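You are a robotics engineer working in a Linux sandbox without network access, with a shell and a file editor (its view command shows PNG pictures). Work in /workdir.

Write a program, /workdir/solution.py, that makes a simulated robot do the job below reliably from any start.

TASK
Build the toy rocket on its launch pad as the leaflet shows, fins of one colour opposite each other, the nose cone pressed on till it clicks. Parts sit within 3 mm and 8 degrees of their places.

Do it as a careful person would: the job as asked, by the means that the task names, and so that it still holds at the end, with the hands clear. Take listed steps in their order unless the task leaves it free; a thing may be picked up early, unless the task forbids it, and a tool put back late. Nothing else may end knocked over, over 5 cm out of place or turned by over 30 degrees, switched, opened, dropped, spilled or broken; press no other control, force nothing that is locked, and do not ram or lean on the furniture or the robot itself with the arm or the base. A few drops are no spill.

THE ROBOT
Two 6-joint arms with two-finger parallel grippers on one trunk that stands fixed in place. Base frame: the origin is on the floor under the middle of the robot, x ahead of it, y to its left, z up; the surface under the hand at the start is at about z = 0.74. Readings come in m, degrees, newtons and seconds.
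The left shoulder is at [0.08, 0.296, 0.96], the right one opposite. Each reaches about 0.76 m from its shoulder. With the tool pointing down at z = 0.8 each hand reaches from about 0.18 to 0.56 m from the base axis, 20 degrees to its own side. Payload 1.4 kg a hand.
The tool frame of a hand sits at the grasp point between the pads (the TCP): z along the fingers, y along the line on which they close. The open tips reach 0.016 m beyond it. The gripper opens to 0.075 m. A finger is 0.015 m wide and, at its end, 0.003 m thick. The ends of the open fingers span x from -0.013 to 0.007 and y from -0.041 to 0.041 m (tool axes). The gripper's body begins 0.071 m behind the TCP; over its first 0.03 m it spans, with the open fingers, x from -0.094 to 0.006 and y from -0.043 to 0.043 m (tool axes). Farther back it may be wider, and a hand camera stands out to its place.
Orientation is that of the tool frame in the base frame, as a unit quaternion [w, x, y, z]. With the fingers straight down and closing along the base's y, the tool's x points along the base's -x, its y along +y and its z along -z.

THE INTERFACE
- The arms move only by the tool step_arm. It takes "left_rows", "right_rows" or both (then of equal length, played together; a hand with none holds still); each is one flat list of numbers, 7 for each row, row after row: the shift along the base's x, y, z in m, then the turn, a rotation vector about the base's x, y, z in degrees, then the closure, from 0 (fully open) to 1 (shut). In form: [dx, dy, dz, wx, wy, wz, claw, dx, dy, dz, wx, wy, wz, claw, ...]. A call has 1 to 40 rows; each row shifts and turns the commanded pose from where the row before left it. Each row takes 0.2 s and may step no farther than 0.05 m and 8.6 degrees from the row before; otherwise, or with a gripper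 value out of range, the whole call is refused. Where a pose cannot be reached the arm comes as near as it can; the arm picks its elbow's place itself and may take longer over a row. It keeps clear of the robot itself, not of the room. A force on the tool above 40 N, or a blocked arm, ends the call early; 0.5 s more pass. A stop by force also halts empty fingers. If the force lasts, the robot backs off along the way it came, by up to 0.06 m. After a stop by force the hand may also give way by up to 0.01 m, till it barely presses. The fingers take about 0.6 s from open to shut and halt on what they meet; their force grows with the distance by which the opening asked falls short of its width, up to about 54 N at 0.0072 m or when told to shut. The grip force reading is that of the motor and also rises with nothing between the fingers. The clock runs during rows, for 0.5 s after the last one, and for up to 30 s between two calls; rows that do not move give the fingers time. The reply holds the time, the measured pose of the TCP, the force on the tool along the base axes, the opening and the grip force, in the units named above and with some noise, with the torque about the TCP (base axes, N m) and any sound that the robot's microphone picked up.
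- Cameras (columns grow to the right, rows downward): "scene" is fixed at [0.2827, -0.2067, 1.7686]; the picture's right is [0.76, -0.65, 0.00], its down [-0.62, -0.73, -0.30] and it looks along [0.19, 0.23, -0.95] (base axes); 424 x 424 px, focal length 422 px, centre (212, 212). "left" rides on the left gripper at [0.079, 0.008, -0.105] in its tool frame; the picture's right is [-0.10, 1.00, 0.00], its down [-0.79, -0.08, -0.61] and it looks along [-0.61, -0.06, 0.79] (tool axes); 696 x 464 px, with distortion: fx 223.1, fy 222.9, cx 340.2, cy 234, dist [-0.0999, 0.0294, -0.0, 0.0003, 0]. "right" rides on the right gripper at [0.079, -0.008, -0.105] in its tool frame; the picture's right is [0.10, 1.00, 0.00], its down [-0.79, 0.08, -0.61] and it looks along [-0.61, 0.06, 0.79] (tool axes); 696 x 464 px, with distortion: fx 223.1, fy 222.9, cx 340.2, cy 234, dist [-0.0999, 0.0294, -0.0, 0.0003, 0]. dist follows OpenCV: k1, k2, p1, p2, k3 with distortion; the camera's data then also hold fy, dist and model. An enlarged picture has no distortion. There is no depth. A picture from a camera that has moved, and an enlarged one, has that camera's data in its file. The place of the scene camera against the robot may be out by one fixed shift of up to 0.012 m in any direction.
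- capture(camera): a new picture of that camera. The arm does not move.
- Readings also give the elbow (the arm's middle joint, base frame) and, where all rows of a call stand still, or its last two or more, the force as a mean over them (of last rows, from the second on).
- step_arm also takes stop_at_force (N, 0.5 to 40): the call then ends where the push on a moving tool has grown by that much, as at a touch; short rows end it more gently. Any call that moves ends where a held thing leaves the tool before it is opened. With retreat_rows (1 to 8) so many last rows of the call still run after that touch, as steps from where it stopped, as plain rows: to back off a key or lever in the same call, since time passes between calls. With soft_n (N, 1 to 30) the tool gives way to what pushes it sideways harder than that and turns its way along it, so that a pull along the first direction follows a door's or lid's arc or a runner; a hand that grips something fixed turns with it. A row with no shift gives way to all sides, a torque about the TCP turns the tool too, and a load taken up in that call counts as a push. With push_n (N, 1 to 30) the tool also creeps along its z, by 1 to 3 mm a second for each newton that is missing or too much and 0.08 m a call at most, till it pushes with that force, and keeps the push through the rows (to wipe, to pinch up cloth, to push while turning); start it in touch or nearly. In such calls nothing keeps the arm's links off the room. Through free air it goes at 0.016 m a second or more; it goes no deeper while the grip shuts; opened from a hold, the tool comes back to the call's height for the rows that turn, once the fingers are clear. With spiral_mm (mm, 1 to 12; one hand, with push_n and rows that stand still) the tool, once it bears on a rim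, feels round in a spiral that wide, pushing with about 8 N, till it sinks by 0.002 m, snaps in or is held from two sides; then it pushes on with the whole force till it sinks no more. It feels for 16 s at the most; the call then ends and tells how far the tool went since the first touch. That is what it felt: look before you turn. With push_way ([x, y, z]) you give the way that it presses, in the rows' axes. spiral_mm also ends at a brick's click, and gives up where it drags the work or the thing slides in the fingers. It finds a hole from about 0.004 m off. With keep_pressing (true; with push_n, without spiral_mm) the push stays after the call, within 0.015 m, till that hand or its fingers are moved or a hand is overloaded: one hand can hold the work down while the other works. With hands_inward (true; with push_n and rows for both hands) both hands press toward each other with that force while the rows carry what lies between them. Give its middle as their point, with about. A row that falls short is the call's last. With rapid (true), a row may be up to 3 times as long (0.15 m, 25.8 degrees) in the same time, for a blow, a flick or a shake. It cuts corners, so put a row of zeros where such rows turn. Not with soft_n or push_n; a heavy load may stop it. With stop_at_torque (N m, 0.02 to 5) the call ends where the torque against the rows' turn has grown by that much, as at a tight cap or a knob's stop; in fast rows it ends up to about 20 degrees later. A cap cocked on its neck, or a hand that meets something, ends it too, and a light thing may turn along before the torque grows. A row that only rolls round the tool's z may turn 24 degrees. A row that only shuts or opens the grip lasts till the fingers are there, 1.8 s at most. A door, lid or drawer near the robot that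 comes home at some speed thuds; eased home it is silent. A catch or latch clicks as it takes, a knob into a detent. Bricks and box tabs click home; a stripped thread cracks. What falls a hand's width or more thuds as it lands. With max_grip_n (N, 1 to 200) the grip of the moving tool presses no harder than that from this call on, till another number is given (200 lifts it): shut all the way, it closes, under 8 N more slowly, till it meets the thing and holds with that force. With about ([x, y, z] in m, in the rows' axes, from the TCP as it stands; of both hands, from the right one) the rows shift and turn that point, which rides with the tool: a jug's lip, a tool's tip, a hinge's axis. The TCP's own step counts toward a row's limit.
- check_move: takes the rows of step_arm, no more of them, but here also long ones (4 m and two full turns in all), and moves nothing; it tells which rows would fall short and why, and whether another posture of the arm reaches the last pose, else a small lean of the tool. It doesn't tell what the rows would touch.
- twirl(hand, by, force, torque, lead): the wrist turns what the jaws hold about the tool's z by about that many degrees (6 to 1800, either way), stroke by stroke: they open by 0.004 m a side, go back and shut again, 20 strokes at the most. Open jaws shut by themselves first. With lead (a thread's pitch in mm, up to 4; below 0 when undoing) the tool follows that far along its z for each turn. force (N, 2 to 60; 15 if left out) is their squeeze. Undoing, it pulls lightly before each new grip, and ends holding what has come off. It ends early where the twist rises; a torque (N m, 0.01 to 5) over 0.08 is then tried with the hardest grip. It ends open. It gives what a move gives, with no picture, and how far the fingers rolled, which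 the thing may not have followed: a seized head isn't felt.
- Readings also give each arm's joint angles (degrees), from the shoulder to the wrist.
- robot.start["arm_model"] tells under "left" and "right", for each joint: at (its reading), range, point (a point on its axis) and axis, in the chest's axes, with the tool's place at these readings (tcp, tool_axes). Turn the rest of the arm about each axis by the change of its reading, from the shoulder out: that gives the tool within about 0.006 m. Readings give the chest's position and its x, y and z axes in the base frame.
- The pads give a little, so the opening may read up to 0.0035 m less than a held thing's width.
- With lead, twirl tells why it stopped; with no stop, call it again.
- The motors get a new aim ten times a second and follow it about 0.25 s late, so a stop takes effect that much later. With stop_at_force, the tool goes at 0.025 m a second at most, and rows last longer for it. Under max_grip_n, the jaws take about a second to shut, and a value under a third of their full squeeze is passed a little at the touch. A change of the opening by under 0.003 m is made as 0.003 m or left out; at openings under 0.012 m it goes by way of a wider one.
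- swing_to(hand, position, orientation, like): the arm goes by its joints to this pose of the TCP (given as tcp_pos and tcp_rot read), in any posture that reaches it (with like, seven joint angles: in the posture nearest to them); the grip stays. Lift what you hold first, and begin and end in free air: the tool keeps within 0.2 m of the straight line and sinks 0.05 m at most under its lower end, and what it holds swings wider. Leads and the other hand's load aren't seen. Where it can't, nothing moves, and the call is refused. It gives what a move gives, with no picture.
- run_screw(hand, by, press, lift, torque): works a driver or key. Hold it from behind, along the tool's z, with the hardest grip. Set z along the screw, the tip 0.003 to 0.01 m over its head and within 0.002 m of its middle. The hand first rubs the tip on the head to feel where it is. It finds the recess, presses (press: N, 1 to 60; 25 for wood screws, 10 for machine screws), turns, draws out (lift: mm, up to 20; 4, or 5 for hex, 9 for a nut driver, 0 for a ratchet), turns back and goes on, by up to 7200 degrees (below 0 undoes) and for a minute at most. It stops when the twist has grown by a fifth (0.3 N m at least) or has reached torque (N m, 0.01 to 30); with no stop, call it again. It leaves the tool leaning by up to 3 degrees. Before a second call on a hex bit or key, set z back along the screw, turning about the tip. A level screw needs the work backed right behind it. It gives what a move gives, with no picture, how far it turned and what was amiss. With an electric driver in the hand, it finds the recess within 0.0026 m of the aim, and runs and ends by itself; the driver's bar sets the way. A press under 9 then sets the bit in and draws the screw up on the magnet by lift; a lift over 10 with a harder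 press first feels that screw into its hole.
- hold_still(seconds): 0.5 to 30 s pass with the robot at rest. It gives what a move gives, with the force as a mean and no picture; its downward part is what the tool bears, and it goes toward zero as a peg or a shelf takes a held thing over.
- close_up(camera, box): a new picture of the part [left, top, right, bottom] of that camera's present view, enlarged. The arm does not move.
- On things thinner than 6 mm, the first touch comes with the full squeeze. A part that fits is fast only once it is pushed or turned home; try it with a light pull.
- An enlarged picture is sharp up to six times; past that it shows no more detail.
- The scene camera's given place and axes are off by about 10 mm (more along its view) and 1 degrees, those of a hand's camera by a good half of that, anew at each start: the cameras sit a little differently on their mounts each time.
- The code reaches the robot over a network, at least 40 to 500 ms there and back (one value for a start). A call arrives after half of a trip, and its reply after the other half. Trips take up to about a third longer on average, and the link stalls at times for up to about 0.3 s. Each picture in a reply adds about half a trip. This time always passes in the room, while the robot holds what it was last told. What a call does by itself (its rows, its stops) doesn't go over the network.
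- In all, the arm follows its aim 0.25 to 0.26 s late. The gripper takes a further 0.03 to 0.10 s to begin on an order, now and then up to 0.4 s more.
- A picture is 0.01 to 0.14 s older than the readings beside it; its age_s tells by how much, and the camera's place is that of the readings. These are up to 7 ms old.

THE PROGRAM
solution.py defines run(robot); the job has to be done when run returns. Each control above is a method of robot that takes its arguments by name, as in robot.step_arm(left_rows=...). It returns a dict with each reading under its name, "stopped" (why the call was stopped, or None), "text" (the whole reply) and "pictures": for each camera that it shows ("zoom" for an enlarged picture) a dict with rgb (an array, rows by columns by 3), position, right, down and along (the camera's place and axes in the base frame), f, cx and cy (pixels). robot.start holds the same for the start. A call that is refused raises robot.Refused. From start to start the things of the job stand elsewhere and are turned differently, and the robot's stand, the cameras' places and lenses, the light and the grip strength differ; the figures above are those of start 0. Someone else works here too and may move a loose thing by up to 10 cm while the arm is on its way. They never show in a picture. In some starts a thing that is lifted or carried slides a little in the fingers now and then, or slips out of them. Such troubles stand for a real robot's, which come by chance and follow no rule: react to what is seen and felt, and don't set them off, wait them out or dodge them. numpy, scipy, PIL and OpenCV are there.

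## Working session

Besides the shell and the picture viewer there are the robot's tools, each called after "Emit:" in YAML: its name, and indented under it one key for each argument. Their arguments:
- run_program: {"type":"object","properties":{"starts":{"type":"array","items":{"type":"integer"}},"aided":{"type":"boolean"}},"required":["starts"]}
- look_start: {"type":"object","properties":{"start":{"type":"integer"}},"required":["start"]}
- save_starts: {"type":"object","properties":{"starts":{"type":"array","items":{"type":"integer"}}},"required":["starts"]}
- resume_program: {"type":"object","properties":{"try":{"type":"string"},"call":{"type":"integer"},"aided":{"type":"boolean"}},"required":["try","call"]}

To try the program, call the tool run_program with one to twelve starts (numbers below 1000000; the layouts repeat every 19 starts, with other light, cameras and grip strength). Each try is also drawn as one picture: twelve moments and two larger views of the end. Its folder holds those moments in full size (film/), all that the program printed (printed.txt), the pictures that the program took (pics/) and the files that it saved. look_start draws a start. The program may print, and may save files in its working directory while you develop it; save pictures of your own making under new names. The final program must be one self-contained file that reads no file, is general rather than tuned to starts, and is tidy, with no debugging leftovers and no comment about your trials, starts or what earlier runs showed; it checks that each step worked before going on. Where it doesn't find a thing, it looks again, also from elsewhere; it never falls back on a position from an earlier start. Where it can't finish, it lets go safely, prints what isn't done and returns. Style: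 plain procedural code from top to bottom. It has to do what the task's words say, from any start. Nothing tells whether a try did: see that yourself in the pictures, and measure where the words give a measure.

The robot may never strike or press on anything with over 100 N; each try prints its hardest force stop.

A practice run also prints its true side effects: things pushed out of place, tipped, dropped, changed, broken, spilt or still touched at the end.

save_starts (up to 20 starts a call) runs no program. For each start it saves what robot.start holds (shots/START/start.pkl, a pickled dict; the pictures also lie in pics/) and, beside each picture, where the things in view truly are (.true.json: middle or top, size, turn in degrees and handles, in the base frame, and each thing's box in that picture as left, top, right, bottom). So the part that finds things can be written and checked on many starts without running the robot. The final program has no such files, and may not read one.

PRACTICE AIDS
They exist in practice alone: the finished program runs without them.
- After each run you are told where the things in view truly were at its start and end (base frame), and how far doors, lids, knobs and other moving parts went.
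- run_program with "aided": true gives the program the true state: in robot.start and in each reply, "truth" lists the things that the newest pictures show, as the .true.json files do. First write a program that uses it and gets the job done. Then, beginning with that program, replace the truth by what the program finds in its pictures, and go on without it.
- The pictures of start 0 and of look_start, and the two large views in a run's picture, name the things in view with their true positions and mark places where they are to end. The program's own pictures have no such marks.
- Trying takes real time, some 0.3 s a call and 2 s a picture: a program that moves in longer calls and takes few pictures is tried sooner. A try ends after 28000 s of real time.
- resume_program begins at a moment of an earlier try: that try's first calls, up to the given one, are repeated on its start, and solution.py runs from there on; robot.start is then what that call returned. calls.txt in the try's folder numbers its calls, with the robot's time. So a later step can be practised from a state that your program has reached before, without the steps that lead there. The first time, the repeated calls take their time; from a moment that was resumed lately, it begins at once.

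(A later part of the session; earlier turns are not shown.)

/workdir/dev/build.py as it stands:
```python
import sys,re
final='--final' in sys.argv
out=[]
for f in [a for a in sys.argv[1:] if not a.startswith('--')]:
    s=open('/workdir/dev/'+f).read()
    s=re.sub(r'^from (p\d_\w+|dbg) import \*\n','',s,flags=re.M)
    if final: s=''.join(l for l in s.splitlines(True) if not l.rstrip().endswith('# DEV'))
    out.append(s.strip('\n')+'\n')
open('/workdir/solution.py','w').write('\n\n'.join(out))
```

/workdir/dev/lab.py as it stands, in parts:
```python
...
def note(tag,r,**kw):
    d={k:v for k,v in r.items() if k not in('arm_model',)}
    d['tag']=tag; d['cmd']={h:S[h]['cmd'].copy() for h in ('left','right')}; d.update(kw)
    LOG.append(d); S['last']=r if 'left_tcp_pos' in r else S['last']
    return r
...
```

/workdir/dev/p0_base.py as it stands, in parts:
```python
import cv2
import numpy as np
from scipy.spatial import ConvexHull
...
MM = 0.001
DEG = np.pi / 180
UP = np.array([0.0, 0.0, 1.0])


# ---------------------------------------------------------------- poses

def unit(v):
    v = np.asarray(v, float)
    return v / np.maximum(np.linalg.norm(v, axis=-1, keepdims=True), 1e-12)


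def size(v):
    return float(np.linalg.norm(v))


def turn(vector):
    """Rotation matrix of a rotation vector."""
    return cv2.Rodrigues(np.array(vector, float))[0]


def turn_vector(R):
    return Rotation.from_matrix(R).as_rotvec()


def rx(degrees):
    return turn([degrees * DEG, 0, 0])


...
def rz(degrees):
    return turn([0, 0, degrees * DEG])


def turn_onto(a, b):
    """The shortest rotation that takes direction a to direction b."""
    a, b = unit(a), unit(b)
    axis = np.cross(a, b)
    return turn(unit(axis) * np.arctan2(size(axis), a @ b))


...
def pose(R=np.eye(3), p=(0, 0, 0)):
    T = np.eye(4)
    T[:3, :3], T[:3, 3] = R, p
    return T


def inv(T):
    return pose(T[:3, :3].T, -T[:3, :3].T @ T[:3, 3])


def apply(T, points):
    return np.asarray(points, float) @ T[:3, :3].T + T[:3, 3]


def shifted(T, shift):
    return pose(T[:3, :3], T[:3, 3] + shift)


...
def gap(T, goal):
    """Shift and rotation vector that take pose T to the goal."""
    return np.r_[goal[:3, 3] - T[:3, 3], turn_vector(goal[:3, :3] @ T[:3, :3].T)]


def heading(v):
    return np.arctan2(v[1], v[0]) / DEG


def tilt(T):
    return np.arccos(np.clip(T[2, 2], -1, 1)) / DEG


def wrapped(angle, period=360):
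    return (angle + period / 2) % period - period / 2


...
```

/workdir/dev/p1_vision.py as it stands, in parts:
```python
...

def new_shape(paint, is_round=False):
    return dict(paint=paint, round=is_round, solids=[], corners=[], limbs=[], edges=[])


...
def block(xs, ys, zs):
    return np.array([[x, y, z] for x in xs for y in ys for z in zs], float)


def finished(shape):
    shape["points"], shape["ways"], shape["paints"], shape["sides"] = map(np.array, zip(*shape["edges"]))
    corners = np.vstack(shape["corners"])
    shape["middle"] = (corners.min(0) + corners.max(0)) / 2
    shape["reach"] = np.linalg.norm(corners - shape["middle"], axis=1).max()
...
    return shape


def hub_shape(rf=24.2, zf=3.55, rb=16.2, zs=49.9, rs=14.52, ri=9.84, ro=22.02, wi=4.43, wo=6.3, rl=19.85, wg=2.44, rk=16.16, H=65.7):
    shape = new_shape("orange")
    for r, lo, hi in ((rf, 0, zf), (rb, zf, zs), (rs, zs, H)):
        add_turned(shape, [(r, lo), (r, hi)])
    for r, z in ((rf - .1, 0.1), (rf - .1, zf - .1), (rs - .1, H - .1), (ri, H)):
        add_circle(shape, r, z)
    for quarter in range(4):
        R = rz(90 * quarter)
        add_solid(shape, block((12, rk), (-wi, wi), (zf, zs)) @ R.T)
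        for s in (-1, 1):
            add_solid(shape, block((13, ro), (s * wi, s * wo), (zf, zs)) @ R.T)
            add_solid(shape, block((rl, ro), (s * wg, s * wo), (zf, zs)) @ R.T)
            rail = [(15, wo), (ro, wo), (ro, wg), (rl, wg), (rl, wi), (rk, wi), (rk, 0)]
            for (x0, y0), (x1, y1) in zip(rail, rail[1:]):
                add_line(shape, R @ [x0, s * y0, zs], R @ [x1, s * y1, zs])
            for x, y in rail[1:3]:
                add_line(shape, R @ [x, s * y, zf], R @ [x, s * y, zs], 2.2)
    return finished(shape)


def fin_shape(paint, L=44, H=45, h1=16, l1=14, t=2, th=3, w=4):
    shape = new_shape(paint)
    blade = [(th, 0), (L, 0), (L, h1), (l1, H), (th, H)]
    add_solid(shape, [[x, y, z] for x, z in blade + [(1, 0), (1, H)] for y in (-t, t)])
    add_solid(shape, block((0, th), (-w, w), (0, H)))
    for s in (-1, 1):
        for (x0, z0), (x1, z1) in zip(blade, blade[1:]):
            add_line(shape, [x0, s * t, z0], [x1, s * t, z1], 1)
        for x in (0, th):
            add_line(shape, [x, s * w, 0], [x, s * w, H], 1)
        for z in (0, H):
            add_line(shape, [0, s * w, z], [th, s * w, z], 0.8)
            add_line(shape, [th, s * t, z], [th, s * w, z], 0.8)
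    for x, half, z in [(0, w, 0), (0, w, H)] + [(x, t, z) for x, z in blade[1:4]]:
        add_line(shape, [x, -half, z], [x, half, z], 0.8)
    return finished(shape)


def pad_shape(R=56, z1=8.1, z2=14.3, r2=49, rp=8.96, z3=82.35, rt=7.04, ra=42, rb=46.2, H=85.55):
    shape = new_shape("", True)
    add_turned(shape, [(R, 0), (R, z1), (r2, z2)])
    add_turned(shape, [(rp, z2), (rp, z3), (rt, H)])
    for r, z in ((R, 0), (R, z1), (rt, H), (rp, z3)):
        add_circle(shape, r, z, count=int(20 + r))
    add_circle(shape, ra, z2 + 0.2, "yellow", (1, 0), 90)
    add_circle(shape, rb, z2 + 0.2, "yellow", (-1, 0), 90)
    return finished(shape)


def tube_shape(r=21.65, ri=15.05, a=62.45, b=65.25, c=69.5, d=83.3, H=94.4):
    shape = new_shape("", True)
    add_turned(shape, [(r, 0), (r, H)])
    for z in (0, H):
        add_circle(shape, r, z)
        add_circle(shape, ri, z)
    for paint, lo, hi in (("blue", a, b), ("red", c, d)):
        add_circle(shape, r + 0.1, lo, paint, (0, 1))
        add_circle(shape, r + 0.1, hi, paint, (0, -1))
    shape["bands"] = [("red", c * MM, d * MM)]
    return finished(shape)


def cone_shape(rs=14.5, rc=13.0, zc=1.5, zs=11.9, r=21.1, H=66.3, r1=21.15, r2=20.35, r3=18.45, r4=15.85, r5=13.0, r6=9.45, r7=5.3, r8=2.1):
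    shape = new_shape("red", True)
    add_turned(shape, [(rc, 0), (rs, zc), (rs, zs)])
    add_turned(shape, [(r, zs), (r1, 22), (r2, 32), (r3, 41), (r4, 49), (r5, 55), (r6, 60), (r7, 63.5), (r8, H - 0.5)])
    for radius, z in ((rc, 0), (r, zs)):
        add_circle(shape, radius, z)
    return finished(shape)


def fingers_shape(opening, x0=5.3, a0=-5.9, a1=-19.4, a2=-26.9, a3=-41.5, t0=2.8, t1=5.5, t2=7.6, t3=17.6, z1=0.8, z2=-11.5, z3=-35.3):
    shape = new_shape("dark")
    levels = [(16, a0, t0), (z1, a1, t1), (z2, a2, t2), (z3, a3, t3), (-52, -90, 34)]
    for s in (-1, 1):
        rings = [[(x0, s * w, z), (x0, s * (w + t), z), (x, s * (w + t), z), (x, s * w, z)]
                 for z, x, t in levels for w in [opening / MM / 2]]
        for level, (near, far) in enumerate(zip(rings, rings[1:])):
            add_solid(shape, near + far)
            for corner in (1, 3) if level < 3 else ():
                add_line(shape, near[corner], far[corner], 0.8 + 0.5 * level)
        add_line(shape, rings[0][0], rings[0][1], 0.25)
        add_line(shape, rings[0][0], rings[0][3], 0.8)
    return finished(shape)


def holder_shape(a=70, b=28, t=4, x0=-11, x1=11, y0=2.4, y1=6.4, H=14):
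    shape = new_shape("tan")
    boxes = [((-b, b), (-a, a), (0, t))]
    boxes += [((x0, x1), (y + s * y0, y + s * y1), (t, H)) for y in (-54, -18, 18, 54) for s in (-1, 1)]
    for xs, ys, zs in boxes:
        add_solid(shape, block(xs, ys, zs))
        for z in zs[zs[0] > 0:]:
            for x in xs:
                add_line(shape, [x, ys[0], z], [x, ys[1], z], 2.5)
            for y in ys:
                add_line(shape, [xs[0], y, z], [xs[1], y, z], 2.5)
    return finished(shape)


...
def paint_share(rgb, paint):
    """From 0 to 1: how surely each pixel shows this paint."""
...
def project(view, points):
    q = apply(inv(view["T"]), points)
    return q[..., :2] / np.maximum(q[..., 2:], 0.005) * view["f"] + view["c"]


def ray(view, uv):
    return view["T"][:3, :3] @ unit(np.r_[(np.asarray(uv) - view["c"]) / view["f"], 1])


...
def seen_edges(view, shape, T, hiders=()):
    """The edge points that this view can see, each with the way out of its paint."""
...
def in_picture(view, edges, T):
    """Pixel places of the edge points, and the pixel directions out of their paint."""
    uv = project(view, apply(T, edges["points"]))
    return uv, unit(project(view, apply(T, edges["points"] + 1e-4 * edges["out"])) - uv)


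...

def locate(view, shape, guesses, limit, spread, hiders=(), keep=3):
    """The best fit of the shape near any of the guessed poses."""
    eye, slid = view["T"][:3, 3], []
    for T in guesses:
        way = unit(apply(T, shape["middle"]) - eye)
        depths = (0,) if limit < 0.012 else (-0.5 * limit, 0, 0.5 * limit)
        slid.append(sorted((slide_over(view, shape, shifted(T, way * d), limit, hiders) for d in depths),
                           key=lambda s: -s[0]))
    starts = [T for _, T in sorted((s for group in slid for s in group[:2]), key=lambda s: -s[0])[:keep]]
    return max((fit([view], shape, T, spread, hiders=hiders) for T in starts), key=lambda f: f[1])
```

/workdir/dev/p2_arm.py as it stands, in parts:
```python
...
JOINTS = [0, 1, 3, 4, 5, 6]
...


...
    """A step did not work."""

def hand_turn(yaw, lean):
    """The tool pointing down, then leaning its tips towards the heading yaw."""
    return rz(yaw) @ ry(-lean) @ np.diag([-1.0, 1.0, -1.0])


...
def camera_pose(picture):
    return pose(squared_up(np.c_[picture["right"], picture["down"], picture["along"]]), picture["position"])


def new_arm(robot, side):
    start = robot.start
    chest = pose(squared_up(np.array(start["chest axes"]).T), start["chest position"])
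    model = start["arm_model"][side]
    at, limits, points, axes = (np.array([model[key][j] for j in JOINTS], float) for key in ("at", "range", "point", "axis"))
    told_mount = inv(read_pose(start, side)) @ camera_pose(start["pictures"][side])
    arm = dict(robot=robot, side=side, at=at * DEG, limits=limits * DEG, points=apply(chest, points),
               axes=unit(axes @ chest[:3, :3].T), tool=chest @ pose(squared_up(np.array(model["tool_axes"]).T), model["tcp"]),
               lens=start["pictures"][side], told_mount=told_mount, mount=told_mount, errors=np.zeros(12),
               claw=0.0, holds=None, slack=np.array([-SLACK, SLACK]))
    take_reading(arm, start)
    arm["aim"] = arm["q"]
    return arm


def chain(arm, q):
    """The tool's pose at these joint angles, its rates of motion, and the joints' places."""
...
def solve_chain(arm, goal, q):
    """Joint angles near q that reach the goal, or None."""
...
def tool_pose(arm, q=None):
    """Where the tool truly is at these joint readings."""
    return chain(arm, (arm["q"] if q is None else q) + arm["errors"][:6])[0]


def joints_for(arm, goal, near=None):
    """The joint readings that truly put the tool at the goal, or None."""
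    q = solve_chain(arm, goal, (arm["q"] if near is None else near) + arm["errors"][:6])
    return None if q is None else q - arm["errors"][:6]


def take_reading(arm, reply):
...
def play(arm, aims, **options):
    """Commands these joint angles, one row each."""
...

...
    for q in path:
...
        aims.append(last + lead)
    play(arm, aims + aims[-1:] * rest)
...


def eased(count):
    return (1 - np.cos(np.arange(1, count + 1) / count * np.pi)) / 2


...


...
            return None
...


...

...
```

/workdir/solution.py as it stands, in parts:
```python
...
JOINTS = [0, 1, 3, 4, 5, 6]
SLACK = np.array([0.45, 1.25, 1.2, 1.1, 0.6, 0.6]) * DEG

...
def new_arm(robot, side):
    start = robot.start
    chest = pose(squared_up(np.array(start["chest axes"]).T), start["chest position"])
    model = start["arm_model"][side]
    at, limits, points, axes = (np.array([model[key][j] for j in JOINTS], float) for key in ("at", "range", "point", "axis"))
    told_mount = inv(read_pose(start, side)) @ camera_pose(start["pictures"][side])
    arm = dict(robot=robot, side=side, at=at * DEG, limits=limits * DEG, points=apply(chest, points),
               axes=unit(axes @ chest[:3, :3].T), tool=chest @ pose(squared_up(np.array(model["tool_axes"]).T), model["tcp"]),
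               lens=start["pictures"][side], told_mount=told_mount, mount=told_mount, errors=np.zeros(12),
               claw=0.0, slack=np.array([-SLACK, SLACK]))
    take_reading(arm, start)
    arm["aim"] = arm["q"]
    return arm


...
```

```bash
cd /workdir/dev && python3 - <<'E'
s=open('p2_arm.py').read()
a=s.index('def follow(');
s=s[:a]+'''def follow(arm, path, rest=1, free=True):
    """Takes the joints along the path. Each is aimed ahead by the slack that its friction needs;
    where the way is free, what is left over at the end teaches the slack."""
    aims, last, lead, run = [], arm["q"], arm["slack"].mean(0), np.zeros(6)
    for q in path:
        step = np.where(np.abs(q - last) > 0.06 * DEG, q - last, 0)
        lead = np.select([step > 0, step < 0], arm["slack"][::-1], lead)
        run = np.where(run * step < 0, 0, run) + step
        last = last + step
        aims.append(last + lead)
    play(arm, aims + aims[-1:] * rest)
    if free and not arm["reply"]["stopped"]:
        taught = np.array([run < -0.8 * DEG, run > 0.8 * DEG])
        arm["slack"] += 0.3 * taught * np.clip(last - arm["q"], -1.5 * DEG, 1.5 * DEG)


def eased(count):
    return (1 - np.cos(np.arange(1, count + 1) / count * np.pi)) / 2


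def joint_line(start, end, pace=4):
    return [start + s * (end - start) for s in eased(int(np.abs(end - start).max() / DEG / pace) + 3)]


def tool_line(arm, start, goal, pace=0.012):
    """Joint angles that take the tool straight from those at the start to the goal, or None."""
    T, path = tool_pose(arm, start), [start]
    way = gap(T, goal)
    for s in eased(int(max(size(way[:3]), 0.2 * size(way[3:])) / pace) + 3):
        path.append(joints_for(arm, pose(turn(s * way[3:]) @ T[:3, :3], T[:3, 3] + s * way[:3]), path[-1]))
        if path[-1] is None:
            return None
    return path[1:]


def glide(arm, goal, pace=0.012, free=True):
    path = tool_line(arm, arm["q"], goal, pace)
    if path is None:
        raise Trouble("a place is out of the %s arm's reach" % arm["side"])
    follow(arm, path, free=free)


def settle(arm, goal, within=0.0012, tries=5):
    """Glides to the goal and corrects what the friction leaves."""
    glide(arm, goal)
    for _ in range(tries):
        if size(gap(tool_pose(arm), goal)[:3]) < within:
            break
        q = joints_for(arm, goal)
        follow(arm, [np.where(np.abs(q - arm["q"]) > 0.15 * DEG, q, arm["q"])], free=False)


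def set_jaws(arm, opening, force=30):
    arm["claw"] = float(np.clip(1 - opening / 0.075, 0, 1))
    play(arm, [arm["aim"]] * (7 if opening == 0 else 3), max_grip_n=force)


def regain_aim(arm):
    """After a stop or a push the commanded pose is unknown. This sets it anew, where the tool is."""
    T, like = chain(arm, arm["q"])[0], np.insert(arm["q"], 2, 0) / DEG
    quaternion = np.roll(Rotation.from_matrix(T[:3, :3]).as_quat(), 1)
    arm["aim"] = arm["q"]
    take_reading(arm, arm["robot"].swing_to(hand=arm["side"], position=T[:3, 3].tolist(),
                                            orientation=quaternion.tolist(), like=like.tolist()))
'''
s=s.replace("SLACK = np.array([0.45, 1.25, 1.2, 1.1, 0.6, 0.6]) * DEG","SLACK = np.array([0.35, 1.05, 1.0, 1.0, 0.6, 0.6]) * DEG\n\n\nclass Trouble(Exception):\n    \"\"\"A step did not work.\"\"\"")
s=s.replace("claw=0.0, slack","claw=0.0, holds=None, slack")
open('p2_arm.py','w').write(s)
s=open('p1_vision.py').read()
s=s.replace('''    shape["reach"] = np.linalg.norm(corners - shape["middle"], axis=1).max()
''','''    shape["reach"] = np.linalg.norm(corners - shape["middle"], axis=1).max()
    shape["skin"] = corners[ConvexHull(corners).vertices]
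''')
open('p1_vision.py','w').write(s)
E
cat > p3_room.py <<'E'
from p2_arm import *


# ---------------------------------------------------------------- keeping clear

def hand_balls(opening):
    """Balls (x, y, z, radius) in the tool's axes that cover the hand."""
    levels = np.array([(16, -6, 3), (1, -19, 5.5), (-12, -27, 8), (-35, -42, 18), (-50, -90, 32), (-72, -92, 34)], float)
    balls = [(79, 0, -105, 26), (40, 0, -125, 16), (-44, 0, -110, 42), (-44, 0, -150, 40), (-85, 0, -190, 36)]
    balls += [(x, y, -88, 16) for x in (-80, -44, -8) for y in (-45, 0, 45)]
    for z in (16, 9, 1, -6, -12, -20, -28, -35, -43, -50, -61, -72):
        back, thick = (np.interp(-z, -levels[:, 0], levels[:, k]) for k in (1, 2))
        balls += [(x, s * (opening / MM / 2 + t), z, 0) for s in (-1, 1) for t in (0, thick)
                  for x in np.linspace(5.5, back, 2 + int(-back / 15))]
    return np.array(balls) * MM


def arm_balls(arm, q, opening):
    T, _, joints = chain(arm, q + arm["errors"][:6])
    hand = hand_balls(opening)
    links = [joints[j] + s * (joints[j + 1] - joints[j]) for j in (2, 3) for s in (0.25, 0.5, 0.75, 1)]
    return np.vstack([np.c_[apply(T, hand[:, :3]), hand[:, 3]], np.c_[links, np.full(8, 0.045)]])


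def distance_to(thing, balls):
    """About how far the nearest of the balls is from the thing."""
    shape, points = thing["shape"], apply(inv(thing["T"]), balls[:, :3])
    rough = np.linalg.norm(points - shape["middle"], axis=1) - shape["reach"] - balls[:, 3]
    near = rough < 0.04
    if not near.any():
        return rough.min()
    return min(((points[near] @ planes[:, :3].T + planes[:, 3]).max(1) - balls[near, 3]).min() for planes in shape["solids"])


def loose_things(room, but=()):
    held = [arm["holds"] for arm in room["arms"]]
    return [thing for name, thing in room["things"].items() if thing["T"] is not None and name not in [*held, *but]]


def clearance(room, arm, q, opening=None, load=None, but=(), floor=None):
    """The least room round the arm, and round its load (shape, pose in the tool), at these joint angles."""
    balls = arm_balls(arm, q, arm["width"] if opening is None else opening)
    least = np.min(balls[:, 2] - balls[:, 3]) - (room["floor"] if floor is None else floor)
    if load is not None:
        skin = apply(tool_pose(arm, q) @ load[1], load[0]["skin"])
        balls = np.vstack([balls, np.c_[skin, np.zeros(len(skin))]])
    x, _, z, r = balls.T
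    deck = np.maximum(x - 0.15, z - 0.9) - r
    leaflet = room["far"] + 0.25 * (z - room["floor"]) - x - r
    other = next(a for a in room["arms"] if a is not arm)
    theirs = arm_balls(other, other["q"], other["width"])[::-1]
    theirs = theirs[(theirs[:, 3] > 0) | (np.arange(len(theirs)) % 4 == 0)]
    apart = cdist(balls[:, :3], theirs[:, :3]) - r[:, None] - theirs[:, 3]
    return min(least, deck.min(), leaflet.min(), apart.min() - 0.012,
               *(distance_to(thing, balls) for thing in loose_things(room, but)))


def posture(arm, goal):
    """The joint readings for this tool pose in the arm's usual posture, or None."""
    way = goal[:3, 3] - arm["points"][0]
    if size(apply(goal, [-0.044, 0, -0.19]) - arm["points"][1]) > 0.62:
        return None
    guess = np.array([heading(way), 20, 90, 45, 90, 0]) * DEG
    ahead = chain(arm, guess)[0]
    twist = (turn_onto(ahead[:3, 2], goal[:3, 2]) @ ahead[:3, :3]).T @ goal[:3, :3]
    guess[5] = heading(twist[:, 0]) * DEG * np.sign(chain(arm, guess)[1][3:, 5] @ ahead[:3, 2])
    q = joints_for(arm, goal, guess)
    return q if q is not None and joint_room(arm, q) > 3 else None


def joint_room(arm, q):
    """Degrees to the nearest joint limit or to the stretched elbow."""
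    joints = chain(arm, q)[2]
    bend = np.arccos(unit(joints[2] - joints[1]) @ unit(joints[3] - joints[2])) / DEG
    return min(np.min(q - arm["limits"][:, 0]) / DEG, np.min(arm["limits"][:, 1] - q) / DEG, bend - 25)


def load_of(room, arm):
    return (room["things"][arm["holds"]]["shape"], arm["grip"]) if arm["holds"] else None


def travel(room, arm, goal):
    """Goes to the goal by the joints, over whatever stands in the way."""
    end = posture(arm, goal)
    if end is None:
        raise Trouble("a place is out of the %s arm's reach" % arm["side"])
    load, here, routes = load_of(room, arm), tool_pose(arm), []
    enough = min(0.02, 0.8 * min(clearance(room, arm, q, load=load) for q in (arm["q"], end)))
    for height in (0, 0.88, 0.92, 0.96, 1.0, None):
        if height is None:
            stops = [posture(arm, T) for T in (shifted(here, [0, 0, 0.04]), home_pose(arm), shifted(goal, [0, 0, 0.04]))]
        else:
            stops = [posture(arm, shifted(T, UP * (height - T[2, 3]))) for T in (here, goal) if T[2, 3] < height - 0.01]
        stops = [arm["q"]] + [q for q in stops if q is not None] + [end]
        path = [q for a, b in zip(stops, stops[1:]) for q in joint_line(a, b)]
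        routes.append((min(clearance(room, arm, q, load=load) for q in path), path))
        if routes[-1][0] >= enough:
            break
    note("travel", arm["side"], goal[:3, 3], "routes", np.array([r[0] for r in routes]) * 1e3, enough * 1e3)  # DEV
    follow(arm, max(routes, key=lambda route: route[0])[1])


def side_of(arm):
    return np.sign(arm["points"][0, 1])


def home_pose(arm):
    return pose(hand_turn(0, 25), [0.29, 0.36 * side_of(arm), 1.02])


def bearing(arm, point):
    return heading(point - arm["points"][0])
E
cat > p4_look.py <<'E'
from p3_room import *


# ---------------------------------------------------------------- pictures and calibration

def camera_of(arm, q):
    return tool_pose(arm, q) @ pose(turn(arm["errors"][9:]), arm["errors"][6:9]) @ arm["mount"]


def photograph(arm, point=None, extent=0.14):
    """An enlarged picture of so many metres round the point; without a point, the whole view."""
    lens = arm["lens"]
    full = np.array(lens["rgb"].shape[1::-1])
    middle, half = full / 2, full / 2
    if point is not None:
        p = apply(inv(camera_of(arm, arm["q"])), point)
        xy = p[:2] / max(p[2], 0.02)
        bulge = np.polyval([lens["dist"][1], lens["dist"][0], 1], min(xy @ xy, 3))
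        half = half / np.clip(full[1] * size(p) / extent / lens["f"], 1, 6)
        middle = np.clip([lens["cx"], lens["cy"]] + lens["f"] * xy * bulge, half, full - half)
    box = [int(round(x)) for x in (*(middle - half), *(middle + half))]
    picture = arm["robot"].close_up(camera=arm["side"], box=box)["pictures"]["zoom"]
    arm["q"] = solve_chain(arm, camera_pose(picture) @ inv(arm["told_mount"]), arm["q"])
    return dict(rgb=cv2.GaussianBlur(picture["rgb"].astype(np.float32), (0, 0), 0.8), maps={}, f=picture["f"],
                c=np.array([picture["cx"], picture["cy"]]) - 0.5, arm=arm, q=arm["q"], T=camera_of(arm, arm["q"]))


def find_fingers(arm):
    """Learns from the fingers in its picture how the camera sits on the hand."""
    view = photograph(arm, apply(tool_pose(arm), [0.005, 0, 0.008]), 0.095)
    view["rgb"] *= 40 / max(np.percentile(view["rgb"].max(2), 10), 5)
    view["T"] = arm["told_mount"]
    way = view["T"][:3, 2]
    guesses = [pose(p=way * depth) for depth in np.linspace(-0.021, 0.021, 11)]
    T, score = locate(view, fingers_shape(arm["width"]), guesses, 0.0119, (0.004, 0.15))
    note("fingers", arm["side"], score, T[:3, 3] * 1e3, turn_vector(T[:3, :3]) / DEG)  # DEV
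    if score > arm.get("mount_score", 0.4):
        arm["mount"], arm["mount_score"] = inv(T) @ arm["told_mount"], score
    return score > 0.6


def sighting_terms(room, shape, sighting):
    """Where one sighting puts the thing, how that changes with the calibration, and how sure it is."""
    arm, q, seen = sighting
    camera = camera_of(arm, q)
    T = camera @ seen
    centre = apply(T, shape["middle"])
    tool, J, _ = chain(arm, q + arm["errors"][:6])
    R, zero = tool[:3, :3], np.zeros((3, 3))
    J = np.hstack([J, np.block([[R, zero], [zero, R]])])
    J[:3] += np.cross(J[3:].T, centre - tool[:3, 3]).T
    rates = np.zeros((6, 25))
    first = 12 * (arm is room["arms"][1])
    rates[:, first:first + 12] = J
    way = centre - camera[:3, 3]
    place = 0.0007 ** 2 * np.eye(3) + 0.008 ** 2 * np.outer(way, way)
    slant = (shape["wobble"] * DEG) ** 2 * (np.eye(3) + 1e6 * shape["round"] * np.outer(T[:3, 2], T[:3, 2]))
    return T, rates, np.linalg.inv(np.block([[place, zero], [zero, slant]]))


def calibrate(room):
    """Sets the errors of both arms' joints and cameras, and the board's height, so that all
    sightings of one thing agree and standing things stand level on the board."""
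    arms = room["arms"]
    spread = np.array(([2.5 * DEG] * 6 + [0.001] * 3 + [0.6 * DEG] * 3) * 2 + [0.008])
    for _ in range(4):
        x = np.r_[arms[0]["errors"], arms[1]["errors"], room["floor"] - BOARD]
        H, pull = np.diag(spread ** -2), -x / spread ** 2
        for shape, sightings in room["series"]:
            terms = [sighting_terms(room, shape, s) for s in sightings]
            last = terms[-1][0]
            if tilt(last) < 12 and shape["stands"]:
                level = pose(turn_onto(last[:3, 2], UP) @ last[:3, :3], [*last[:2, 3], room["floor"]])
                rates = np.zeros((6, 25))
                rates[2, 24] = 1
                terms.append((level, rates, np.diag([0, 0, 0.0005 ** -2, (0.15 * DEG) ** -2, (0.15 * DEG) ** -2, 0])))
            offsets = np.array([np.r_[apply(T, shape["middle"]), np.cross(last[:3, 2], T[:3, 2]) if shape["round"]
                                      else gap(last, T)[3:]] for T, _, _ in terms])
            rates, trust = (np.array([term[k] for term in terms]) for k in (1, 2))
            offsets -= offsets[len(sightings) - 1]
            sure = trust
            for _ in range(3):
                mean = np.linalg.solve(sure.sum(0), np.einsum("nij,nj->i", sure, offsets))
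                miss = np.einsum("ni,nij,nj->n", offsets - mean, trust, offsets - mean)
                sure = trust / (1 + miss / room["leeway"])[:, None, None]
            rates = rates - np.linalg.solve(sure.sum(0), (sure @ rates).sum(0))
            H += np.einsum("nia,nij,njb->ab", rates, sure, rates, optimize=True)
            pull -= np.einsum("nia,nij,nj->a", rates, sure, offsets - mean)
        x += np.linalg.solve(H, pull)
        arms[0]["errors"], arms[1]["errors"], room["floor"] = x[:12], x[12:24], BOARD + x[24]
    for thing in room["things"].values():
        if thing["sightings"]:
            arm, q, seen = thing["sightings"][-1]
            thing["T"] = camera_of(arm, q) @ seen


def record(room, thing, view, T):
    """Takes note that the view shows the thing at this pose."""
    shape = thing["shape"]
    if thing["sightings"]:
        way = gap(thing["T"], T)
        if size(way[:3]) > room["stray"] or (not shape["round"] and size(way[3:]) > 15 * DEG):
            note("moved", way[:3] * 1e3, way[3:] / DEG)  # DEV
            thing["sightings"] = []
    if not thing["sightings"]:
        room["series"].append((shape, thing["sightings"]))
    thing["sightings"].append((view["arm"], view["q"], inv(view["T"]) @ T))
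    calibrate(room)
    view["T"] = camera_of(view["arm"], view["q"])


def hiders_of(room, name):
    """The shapes that may hide parts of the named thing."""
    thing = room["things"][name]
    hiders = [(fingers_shape(round(arm["width"], 3)), tool_pose(arm)) for arm in room["arms"]]
    if thing["T"] is not None:
        hiders += [(other["shape"], other["T"]) for other in room["things"].values()
                   if other is not thing and other["T"] is not None and size(other["T"][:3, 3] - thing["T"][:3, 3]) < 0.13]
    return hiders


def middle_of(thing):
    return apply(thing["T"], thing["shape"]["middle"])


def foot_of(shape, T):
    return apply(T, shape["skin"])[:, 2].min()


def spot(room, arm, name, limit=0.011):
    """Looks for the thing where it is thought to be, from where the arm is."""
    thing = room["things"][name]
    view = photograph(arm, middle_of(thing), 2.2 * (thing["shape"]["reach"] + limit))
    T, score = locate(view, thing["shape"], [thing["T"]], limit, (limit, 3), hiders_of(room, name))
    note("spot", name, arm["side"], score, gap(thing["T"], T) / [MM, MM, MM, DEG, DEG, DEG])  # DEV
    if score > GOOD:
        record(room, thing, view, T)
    return score > GOOD


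def resting_poses(room, shape, view, uv):
    """The ways in which the shape may rest with its coloured mark at this pixel."""
    eye, way = view["T"][:3, 3], ray(view, uv)
    for slant, yaws in shape["rests"]:
        for yaw in yaws:
            T = pose(rz(yaw) @ slant)
            mark = apply(T, shape["mark"])
            height = room["floor"] + mark[2] - foot_of(shape, T)
            yield shifted(T, eye + way * (height - eye[2]) / way[2] - mark)


def blobs(room, view, paint):
    """Points a little over the table behind the patches of this paint, nearest first."""
    mask = cv2.dilate((paint_share(view["rgb"], paint) > 0.5).astype(np.uint8), np.ones((5, 5)))
    _, _, boxes, middles = cv2.connectedComponentsWithStats(mask)
    eye, points = view["T"][:3, 3], []
    for box, uv in zip(boxes[1:], middles[1:]):
        way = ray(view, uv)
        point = eye + way * (room["floor"] + 0.025 - eye[2]) / min(way[2], -1e-3)
        width = max(box[2:4] - 4) * apply(inv(view["T"]), point)[2] / view["f"]
        if 0.018 < width < 0.22 and box[4] > 60 and 0.12 < point[0] < 0.72 and abs(point[1]) < 0.7:
            points.append(point)
    return sorted(points, key=lambda p: p[0])


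def search(room, arm, names):
    """Looks over the arm's whole view for the named things. Gives those that it hasn't found."""
    wide, names = photograph(arm), list(names)
    room["wide"].append(wide)
    for paint in dict.fromkeys(room["things"][name]["shape"]["sign"] for name in names):
        for point in blobs(room, wide, paint)[:5]:
            wanted = [name for name in names if room["things"][name]["shape"]["sign"] == paint]
            if not wanted:
                break
            point = apply(camera_of(arm, wide["q"]) @ inv(wide["T"]), point)
            view, fits = photograph(arm, point, 0.19), []
            for name in wanted:
                shape = room["things"][name]["shape"]
                guesses = resting_poses(room, shape, view, project(view, point))
                T, score = locate(view, shape, guesses, 0.04, (0.03, 5), hiders_of(room, name)[:2], keep=4)
                note("search", name, arm["side"], point, score, T[:3, 3], tilt(T), foot_of(shape, T))  # DEV
                if score > GOOD and abs(foot_of(shape, T) - room["floor"]) < room["stray"] + 0.01:
                    fits.append((score, name, T))
            if fits:
                _, name, T = max(fits, key=lambda f: f[0])
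                record(room, room["things"][name], view, T)
                names.remove(name)
        wide["T"] = camera_of(arm, wide["q"])
    return names
E
sed -i 's/^from scipy.spatial import ConvexHull/from scipy.spatial import ConvexHull\nfrom scipy.spatial.distance import cdist/' p0_base.py
python3 - <<'E'
import pickle,numpy as np
np.set_printoptions(precision=3,suppress=True,linewidth=200)
s=pickle.load(open('/workdir/shots/0/start.pkl','rb'))
for k,v in s['arm_model']['right'].items():print(k,np.array(v).tolist())
print({k:v for k,v in s['pictures']['left'].items() if k!='rgb'})
E
grep -E "board|holder|leaflet" truths.txt | awk '{$1=$1};1' | cut -c1-75 | paste - - | head -20
```

```text
at [-24.41, 6.06, 0.0, 100.74, 74.15, 90.29, -23.89]
range [[-148.0, 173.0], [-88.0, 118.0], [0.0, 0.0], [2.0, 175.0], [-88.0, 88.0], [2.0, 178.0], [-118.0, 118.0]]
point [[0.06, -0.3, -0.0409], [0.0782, -0.3082, 0.0], [0.0782, -0.3082, 0.0], [0.1036, -0.3198, 0.2625], [0.333, -0.4239, 0.2492], [0.3678, -0.4397, 0.1745], [0.3312, -0.4233, 0.1399]]
axis [[0.0, 0.0, 1.0], [0.4132, 0.9106, 0.0], [0.0, 0.0, 0.0], [0.4132, 0.9106, 0.0], [0.4132, 0.9106, 0.0], [-0.9105, 0.4132, 0.0166], [-0.0172, 0.0023, -0.9999]]
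slides [False, False, False, False, False, False, False]
tcp [0.285, -0.4226, 0.0097]
tool_axes [[-0.9998, 0.009, 0.0172], [0.0091, 1.0, 0.0022], [-0.0172, 0.0023, -0.9999]]
{'position': array([0.235, 0.247, 1.108]), 'right': array([0.101, 0.995, 0.004]), 'down': array([ 0.783, -0.082,  0.616]), 'along': array([ 0.613, -0.059, -0.788]), 'f': 223.1, 'cx': 340.2, 'cy': 234.0, 'fy': 222.9, 'dist': array([-0.1  ,  0.029, -0.   ,  0.   ,  0.   ]), 'model': 'radial', 'age_s': 0.046}
green project board [0.426, 0.062, 0.744] [0.66, 0.3, 0.009] -92.0 0 [0.74,	fin holder [0.429, -0.128, 0.756] [0.14, 0.056, 0.014] -92.0 0 [0.749, 0.76
green project board [0.428, 0.048, 0.744] [0.66, 0.3, 0.009] -88.0 0 [0.74,	fin holder [0.446, -0.141, 0.756] [0.14, 0.056, 0.014] -88.0 0 [0.749, 0.76
fin holder [0.379, -0.233, 0.756] [0.14, 0.056, 0.014] -91.0 0 [0.749, 0.76	green project board [0.373, -0.043, 0.744] [0.66, 0.3, 0.009] -91.0 0 [0.74
green project board [0.413, 0.065, 0.744] [0.66, 0.3, 0.009] -87.0 0 [0.74,	fin holder [0.434, -0.124, 0.756] [0.14, 0.056, 0.014] -87.0 0 [0.749, 0.76
rocket leaflet [0.694, 0.007, 0.873] [0.42, 0.193, 0.265] -90.0 0 [0.74, 1.	fin holder [0.358, -0.146, 0.756] [0.14, 0.056, 0.014] -89.0 0 [0.749, 0.76
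green project board [0.346, 0.044, 0.744] [0.66, 0.3, 0.009] -89.0 0 [0.74,	green project board [0.476, 0.094, 0.744] [0.66, 0.3, 0.009] -88.0 0 [0.74,
fin holder [0.493, -0.095, 0.756] [0.14, 0.056, 0.014] -88.0 0 [0.749, 0.76	green project board [0.409, 0.095, 0.744] [0.66, 0.3, 0.009] -92.0 0 [0.74,
fin holder [0.411, -0.095, 0.756] [0.14, 0.056, 0.014] -92.0 0 [0.749, 0.76	fin holder [0.359, -0.255, 0.756] [0.14, 0.056, 0.014] -88.0 0 [0.749, 0.76
green project board [0.343, -0.066, 0.744] [0.66, 0.3, 0.009] -88.0 0 [0.74	fin holder [0.351, -0.094, 0.756] [0.14, 0.056, 0.014] -88.0 0 [0.749, 0.76
green project board [0.335, 0.095, 0.744] [0.66, 0.3, 0.009] -88.0 0 [0.74,	fin holder [0.357, -0.101, 0.756] [0.14, 0.056, 0.014] -90.0 0 [0.749, 0.76
green project board [0.347, 0.089, 0.744] [0.66, 0.3, 0.009] -90.0 0 [0.74,	fin holder [0.336, -0.138, 0.756] [0.14, 0.056, 0.014] -93.0 0 [0.749, 0.76
green project board [0.337, 0.053, 0.744] [0.66, 0.3, 0.009] -93.0 0 [0.74,	fin holder [0.35, -0.195, 0.756] [0.14, 0.056, 0.014] -91.0 0 [0.749, 0.763
green project board [0.342, -0.005, 0.744] [0.66, 0.3, 0.009] -91.0 0 [0.74	rocket leaflet [0.674, 0.07, 0.873] [0.42, 0.193, 0.265] -109.0 0 [0.74, 1.
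green project board [0.433, 0.009, 0.744] [0.66, 0.3, 0.009] -91.0 0 [0.74,	fin holder [0.438, -0.181, 0.756] [0.14, 0.056, 0.014] -91.0 0 [0.749, 0.76
fin holder [0.355, -0.205, 0.756] [0.14, 0.056, 0.014] -90.0 0 [0.749, 0.76	green project board [0.345, -0.015, 0.744] [0.66, 0.3, 0.009] -90.0 0 [0.74
rocket leaflet [0.716, -0.111, 0.873] [0.42, 0.193, 0.265] -84.0 0 [0.74, 1	green project board [0.398, -0.089, 0.744] [0.66, 0.3, 0.009] -88.0 0 [0.74
fin holder [0.414, -0.279, 0.756] [0.14, 0.056, 0.014] -88.0 0 [0.749, 0.76	fin holder [0.304, -0.187, 0.756] [0.14, 0.056, 0.014] -88.0 0 [0.749, 0.76
green project board [0.289, 0.003, 0.744] [0.66, 0.3, 0.009] -88.0 0 [0.74,	rocket leaflet [0.671, -0.03, 0.873] [0.42, 0.193, 0.265] -108.0 0 [0.74, 1
fin holder [0.307, -0.174, 0.756] [0.14, 0.056, 0.014] -96.0 0 [0.749, 0.76	green project board [0.315, 0.017, 0.744] [0.66, 0.3, 0.009] -96.0 0 [0.74,
rocket leaflet [0.675, -0.129, 0.873] [0.42, 0.193, 0.265] -108.0 0 [0.74, 	fin holder [0.415, -0.247, 0.756] [0.14, 0.056, 0.014] -89.0 0 [0.749, 0.76
```

```bash
cd /workdir/dev && python3 - <<'E'
s=open('p1_vision.py').read()
s=s.replace('''def new_shape(paint, is_round=False):
    return dict(paint=paint, round=is_round, solids=[], corners=[], limbs=[], edges=[])
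''','''def new_shape(paint, folds, rests, wobble=0.6, **more):
    """folds: how many turns about its axis look alike (0: all); rests: the slants it can rest at."""
    yaws = [np.arange(0, 360 / folds if folds else 1, 22.5) if abs(slant[2, 2]) > 0.9 else np.arange(0, 360, 15) for slant in rests]
    return dict(dict(paint=paint, sign=paint, folds=folds, round=folds == 0, rests=list(zip(rests, yaws)), wobble=wobble,
                     stands=True, solids=[], corners=[], limbs=[], edges=[]), **more)
''')
s=s.replace('''    shape["skin"] =''','''    shape.setdefault("mark", shape["middle"])
    shape["skin"] =''')
s=s.replace('shape = new_shape("orange")','shape = new_shape("orange", 4, [rx(0)])')
s=s.replace('shape = new_shape(paint)','shape = new_shape(paint, 1, [rx(0), rx(90), rx(-90)], 2, stands=False)')
s=s.replace('''H=85.55):
    shape = new_shape("", True)''','''H=85.55):
    shape = new_shape("", 0, [rx(0)], 0.4, sign="yellow", mark=UP * z2 * MM)''')
s=s.replace('''H=94.4):
    shape = new_shape("", True)''','''H=94.4):
    shape = new_shape("", 0, [rx(0), rx(90), rx(180)], sign="red", mark=UP * (c + d) / 2 * MM)''')
s=s.replace('shape = new_shape("red", True)','shape = new_shape("red", 0, [rx(0), rx(103)], 2)')
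s=s.replace('shape = new_shape("dark")','shape = new_shape("dark", 1, [])')
s=s.replace('shape = new_shape("tan")','shape = new_shape("tan", 2, [rx(0)], 0.8, mark=UP * t * MM)')
s=s.replace('def fingers_shape(','@lru_cache(maxsize=None)\ndef fingers_shape(')
s=s.replace("rf=24.2, zf=3.55, rb=16.2, zs=49.9, rs=14.52, ri=9.84, ro=22.02, wi=4.43, wo=6.3, rl=19.85, wg=2.44, rk=16.16, H=65.7","rf=24.1, zf=3.53, rb=16.13, zs=49.7, rs=14.46, ri=9.8, ro=21.93, wi=4.41, wo=6.27, rl=19.77, wg=2.43, rk=16.1, H=65.45")
s=s.replace("R=56, z1=8.1, z2=14.3, r2=49, rp=8.96, z3=82.35, rt=7.04, ra=42, rb=46.2, H=85.55","R=55.7, z1=8.05, z2=14.2, r2=48.7, rp=8.9, z3=81.85, rt=7.0, ra=41.75, rb=45.9, H=85.05")
s=s.replace("r=21.65, ri=15.05, a=62.45, b=65.25, c=69.5, d=83.3, H=94.4","r=21.55, ri=14.98, a=62.2, b=64.95, c=69.2, d=82.95, H=94.0")
s=s.replace('''def locate(view, shape, guesses, limit, spread, hiders=(), keep=3):''','''def locate(view, shape, guesses, limit, spread, hiders=(), keep=3):''')
open('p1_vision.py','w').write(s)
s=open('p0_base.py').read()
s=s.replace("import cv2\n","from functools import lru_cache\n\nimport cv2\n").replace("UP = np.array([0.0, 0.0, 1.0])\n","UP = np.array([0.0, 0.0, 1.0])\nBOARD = 0.748  # about the height of the project board; the calibration refines it\nGOOD = 0.5  # the share of a shape's edges that a picture must show\n")
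open('p0_base.py','w').write(s)
s=open('p4_look.py').read()
s=s.replace('''    if thing["sightings"]:
        way = gap''','''    if thing["sightings"]:
        T = nearest_alike(shape, T, thing["T"])
        way = gap''')
s=s.replace('''def record(room''','''def nearest_alike(shape, T, other):
    """Of the poses that look like T, the one that is turned most like the other."""
    spin = (turn_onto(other[:3, 2], T[:3, 2]) @ other[:3, :3]).T @ T[:3, 0]
    angle = heading(T[:3, :3].T @ turn_onto(other[:3, 2], T[:3, 2]) @ other[:3, 0])
    return T @ pose(rz(angle - (wrapped(angle, 360 / shape["folds"]) if shape["folds"] else 0)))


def record(room''').replace('''    spin = (turn_onto(other[:3, 2], T[:3, 2]) @ other[:3, :3]).T @ T[:3, 0]
''','')
open('p4_look.py','w').write(s)
E
cat > dbg.py <<'E'
import pickle, time, os, traceback
np.set_printoptions(precision=3,suppress=True,linewidth=220)
DBG=dict(n=0,calls=0,truth={},t0=time.time(),views=[],room=None,clock=0)
def note(*a):
    with open('out.txt','a') as f: f.write('[%d|%d] '%(DBG['calls'],DBG['n'])+' '.join(('%.3g'%x if isinstance(x,float) else str(np.round(x,3 if np.abs(x).max()<1.2 else 1)) if isinstance(x,np.ndarray) and x.size else str(x)) for x in a)+'\n')
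class Spy:
    Refused=None
    def __init__(s,r):
        s.r=r;s.start=r.start;s.Refused=r.Refused;s.take(r.start)
    def take(s,r):
        for t in r.get('truth') or []:
            DBG['truth'].setdefault(t['name'],[]).append((DBG['calls'],t))
    def __getattr__(s,k):
        def f(**kw):
            r=getattr(s.r,k)(**kw);DBG['calls']+=1;s.take(r)
            extra=[l for l in r['text'].split('\n') if not l.startswith(('left_','right_','clock','chest')) and 'times; it has' not in l]
            if extra or r.get('stopped'):note('  >>',k,{a:b for a,b in kw.items() if 'rows' not in a},r.get('stopped'),extra)
            if k=='close_up':DBG['pic']=r['pictures']['zoom']
            return r
        return f
def _draw(v,m,T,img,hiders=(),col=None):
    e=seen_edges(v,m,T,hiders)
    if len(e['points']):
        uv,n=in_picture(v,e,T)
        for (x,y),p,r in zip(uv.clip(-99,999),e['paints'],e['rim']): cv2.circle(img,(int(x*16),int(y*16)),14,col or ((255,255,255) if p else (255,0,255) if r else (0,255,255)),-1,cv2.LINE_AA,4)
_photograph=photograph
def photograph(arm,*a,**k):
    v=_photograph(arm,*a,**k);DBG['n']+=1;v['n']=DBG['n'];v['raw']=DBG['pic']['rgb'];v['drawn']=v['raw'].copy()
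    os.makedirs('v',exist_ok=True);cv2.imwrite('v/%03d.jpg'%v['n'],v['raw'][...,::-1],[1,92])
    DBG['views'].append(dict(n=v['n'],call=DBG['calls'],side=arm['side'],f=v['f'],c=v['c'],T=v['T'],q=v['q'],tool=tool_pose(arm),width=arm['width'],fits=[]))
    return v
def shown(v,shape,T,score,hiders=()):
    _draw(v,shape,T,v['drawn'],hiders);v['k']=v.get('k',0)+1
    cv2.putText(v['drawn'],'%d %s %.2f'%(v['n'],shape['sign'],score),(5,24*v['k']),0,.75,(255,255,0),2)
    cv2.imwrite('v/%03d.jpg'%v['n'],v['drawn'][...,::-1],[1,92])
    DBG['views'][v['n']-1]['fits'].append((shape['sign'],shape['reach'],v['T'].copy(),T,score))
_locate=locate
def locate(view,shape,guesses,limit,spread,hiders=(),**k):
    T,s=_locate(view,shape,guesses,limit,spread,hiders,**k);shown(view,shape,T,s,hiders);return T,s
NAMES={'pad':'launch pad','hub':'fin hub','tube':'rocket body tube','cone':'nose cone','holder':'fin holder'}
def versus(room):
    for n,t in room['things'].items():
        if t['T'] is None: note('   ',n,'not found');continue
        L=DBG['truth'].get(NAMES.get(n,n.split()[0]+' rocket fin'))
        c=middle_of(t)
        if not L: note('   ',n,c,tilt(t['T']));continue
        tr=min((x for k,x in L if k==L[-1][0]),key=lambda x:size(c-x['centre']))
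        note('   ',n,c,'err',(c-tr['centre'])*1e3,'tilt',tilt(t['T']),tr['tilt'],'yaw',heading(t['T'][:3,0]),tr['yaw'],'n',len(t['sightings']))
    for a in room['arms']:note('   ',a['side'],a['errors'][:6]/DEG,a['errors'][6:9]*1e3,a['errors'][9:]/DEG,'slack',a['slack'].ravel()/DEG)
    note('    floor',room['floor']*1e3-700,'far',room['far'],'cpu',time.process_time())
_run=run
def run(robot):
    try:_run(Spy(robot))
    except Exception:note(traceback.format_exc());print(traceback.format_exc()[-600:])
    pickle.dump(dict(views=DBG['views'],truth=DBG['truth']),open('dbg.pkl','wb'));note('END',time.time()-DBG['t0'],time.process_time())
E
cat > p5_survey.py <<'E'
from p4_look import *


# ---------------------------------------------------------------- finding the parts

def new_room(robot):
    shapes = dict(pad=pad_shape(), hub=hub_shape(), tube=tube_shape(), cone=cone_shape(), holder=holder_shape())
    return dict(arms=[new_arm(robot, "left"), new_arm(robot, "right")], floor=BOARD, far=0.62, series=[], wide=[],
                stray=0.07, leeway=400, things={name: dict(shape=shape, T=None, sightings=[]) for name, shape in shapes.items()})


def lookouts(arm):
    """Poses from which the hand's camera looks over the table."""
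    s = side_of(arm)
    places = [(0.27, 0.17, 1.03, -25, 20), (0.27, 0.36, 1.02, 5, 26), (0.33, 0.16, 0.98, -75, 14), (0.36, 0.12, 1.0, -5, 30),
              (0.24, 0.22, 0.96, -30, 0), (0.4, 0.3, 1.02, -60, 35), (0.3, 0.42, 1.0, 40, 20)]
    return [pose(hand_turn(s * yaw, lean), [x, s * y, z]) for x, y, z, yaw, lean in places]


def survey(room):
    """Finds all parts. Seeing them from several places also calibrates the arms."""
    things = room["things"]
    for arm in sorted(room["arms"], key=lambda arm: -side_of(arm) * tool_pose(arm)[1, 3]):
        travel(room, arm, home_pose(arm))
    for arm in room["arms"]:
        for count, place in enumerate(lookouts(arm)):
            own = {"pad", "hub"} | ({"tube", "cone"} if side_of(arm) > 0 else {"holder"})
            wanted = [name for name, thing in things.items() if thing["T"] is None and name in own or count < 4 and name in own]
            if not wanted:
                break
            travel(room, arm, place)
            if arm.get("mount_score", 0) < 0.65:
                find_fingers(arm)
            search(room, arm, wanted)
        travel(room, arm, home_pose(arm))
        versus(room)  # DEV
    room["stray"], room["leeway"] = 0.02, 20
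    calibrate(room)
    versus(room)  # DEV
E
cat > x2.py <<'E'
def run(robot):
    room=new_room(robot);survey(room)
E
cat > b.sh <<'E'
cd /workdir/dev && python3 build.py p0_base.py p1_vision.py p2_arm.py p3_room.py p4_look.py p5_survey.py "$@" dbg.py && python3 -c "
import sys;sys.path.insert(0,'/workdir');import solution" && rm -rf /workdir/__pycache__
E
sh b.sh x2.py; cat > t1.py <<'E'
import sys;sys.path.insert(0,'/workdir')
from solution import *
class R: start=pickle.load(open('/workdir/shots/0/start.pkl','rb'))
room=new_room(R)
for a in room['arms']:
    for P in lookouts(a)+[home_pose(a)]:
        t=time.time();q=posture(a,P);t1=time.time();print(None if q is None else (q/DEG,round(clearance(room,a,q),3)),round(t1-t,4),round(time.time()-t1,4))
E
python3 t1.py
```

```text
(array([ 32.22 , -13.109, 104.526,  68.725,  92.459,   6.768]), np.float64(0.113)) 0.002 0.0023
(array([-17.858, -25.044, 115.854,  63.757,  84.394, -11.614]), np.float64(0.115)) 0.0024 0.0016
(array([ 27.767,   4.633,  98.686,  67.072,  79.767, -46.393]), np.float64(0.12)) 0.0019 0.0016
(array([ 34.619,   1.037, 100.829,  51.473, 104.301,  26.194]), np.float64(0.125)) 0.0025 0.0015
(array([ 25.077,  -6.616, 115.34 ,  71.272,  90.003,  -4.944]), np.float64(0.064)) 0.0039 0.0021
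(array([ -9.366,   5.78 ,  90.976,  69.395,  57.53 , -65.338]), np.float64(0.162)) 0.0018 0.0015
(array([-25.714,  -9.303, 108.355,  61.514,  94.837,  13.437]), np.float64(0.114)) 0.0024 0.0016
(array([-16.692, -19.748, 112.416,  63.262,  83.021, -15.224]), np.float64(0.13)) 0.002 0.0015
(array([ 32.208, -13.158, 104.585,  68.719,  92.473,   6.798]), np.float64(0.113)) 0.0019 0.0015
(array([-17.931, -25.089, 115.901,  63.759,  84.386, -11.64 ]), np.float64(0.115)) 0.0019 0.0015
(array([ 27.733,   4.585,  98.754,  67.051,  79.773, -46.383]), np.float64(0.12)) 0.0016 0.0017
(array([ 34.603,   0.993, 100.895,  51.461, 104.315,  26.218]), np.float64(0.125)) 0.0014 0.0016
(array([ 25.054,  -6.668, 115.405,  71.261,  90.004,  -4.924]), np.float64(0.064)) 0.0014 0.0015
(array([ -9.43 ,   5.738,  91.035,  69.387,  57.53 , -65.359]), np.float64(0.162)) 0.0016 0.0015
(array([-25.78 ,  -9.345, 108.412,  61.501,  94.832,  13.414]), np.float64(0.114)) 0.0015 0.0014
(array([-16.762, -19.793, 112.466,  63.262,  83.014, -15.248]), np.float64(0.13)) 0.0016 0.0014
```

```bash
cd /workdir/dev && sed -i 's/guess = np.array(\[heading(way), 20/guess = np.array([heading(way) * arm["axes"][0, 2], 20/' p3_room.py && sh b.sh x2.py && python3 t1.py | head -3
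```

```text
(array([ 32.22 , -13.109, 104.526,  68.725,  92.459,   6.768]), np.float64(0.113)) 0.0017 0.0018
(array([-17.858, -25.044, 115.854,  63.757,  84.394, -11.614]), np.float64(0.115)) 0.0019 0.0015
(array([ 27.767,   4.633,  98.686,  67.072,  79.767, -46.393]), np.float64(0.12)) 0.0017 0.0015
```

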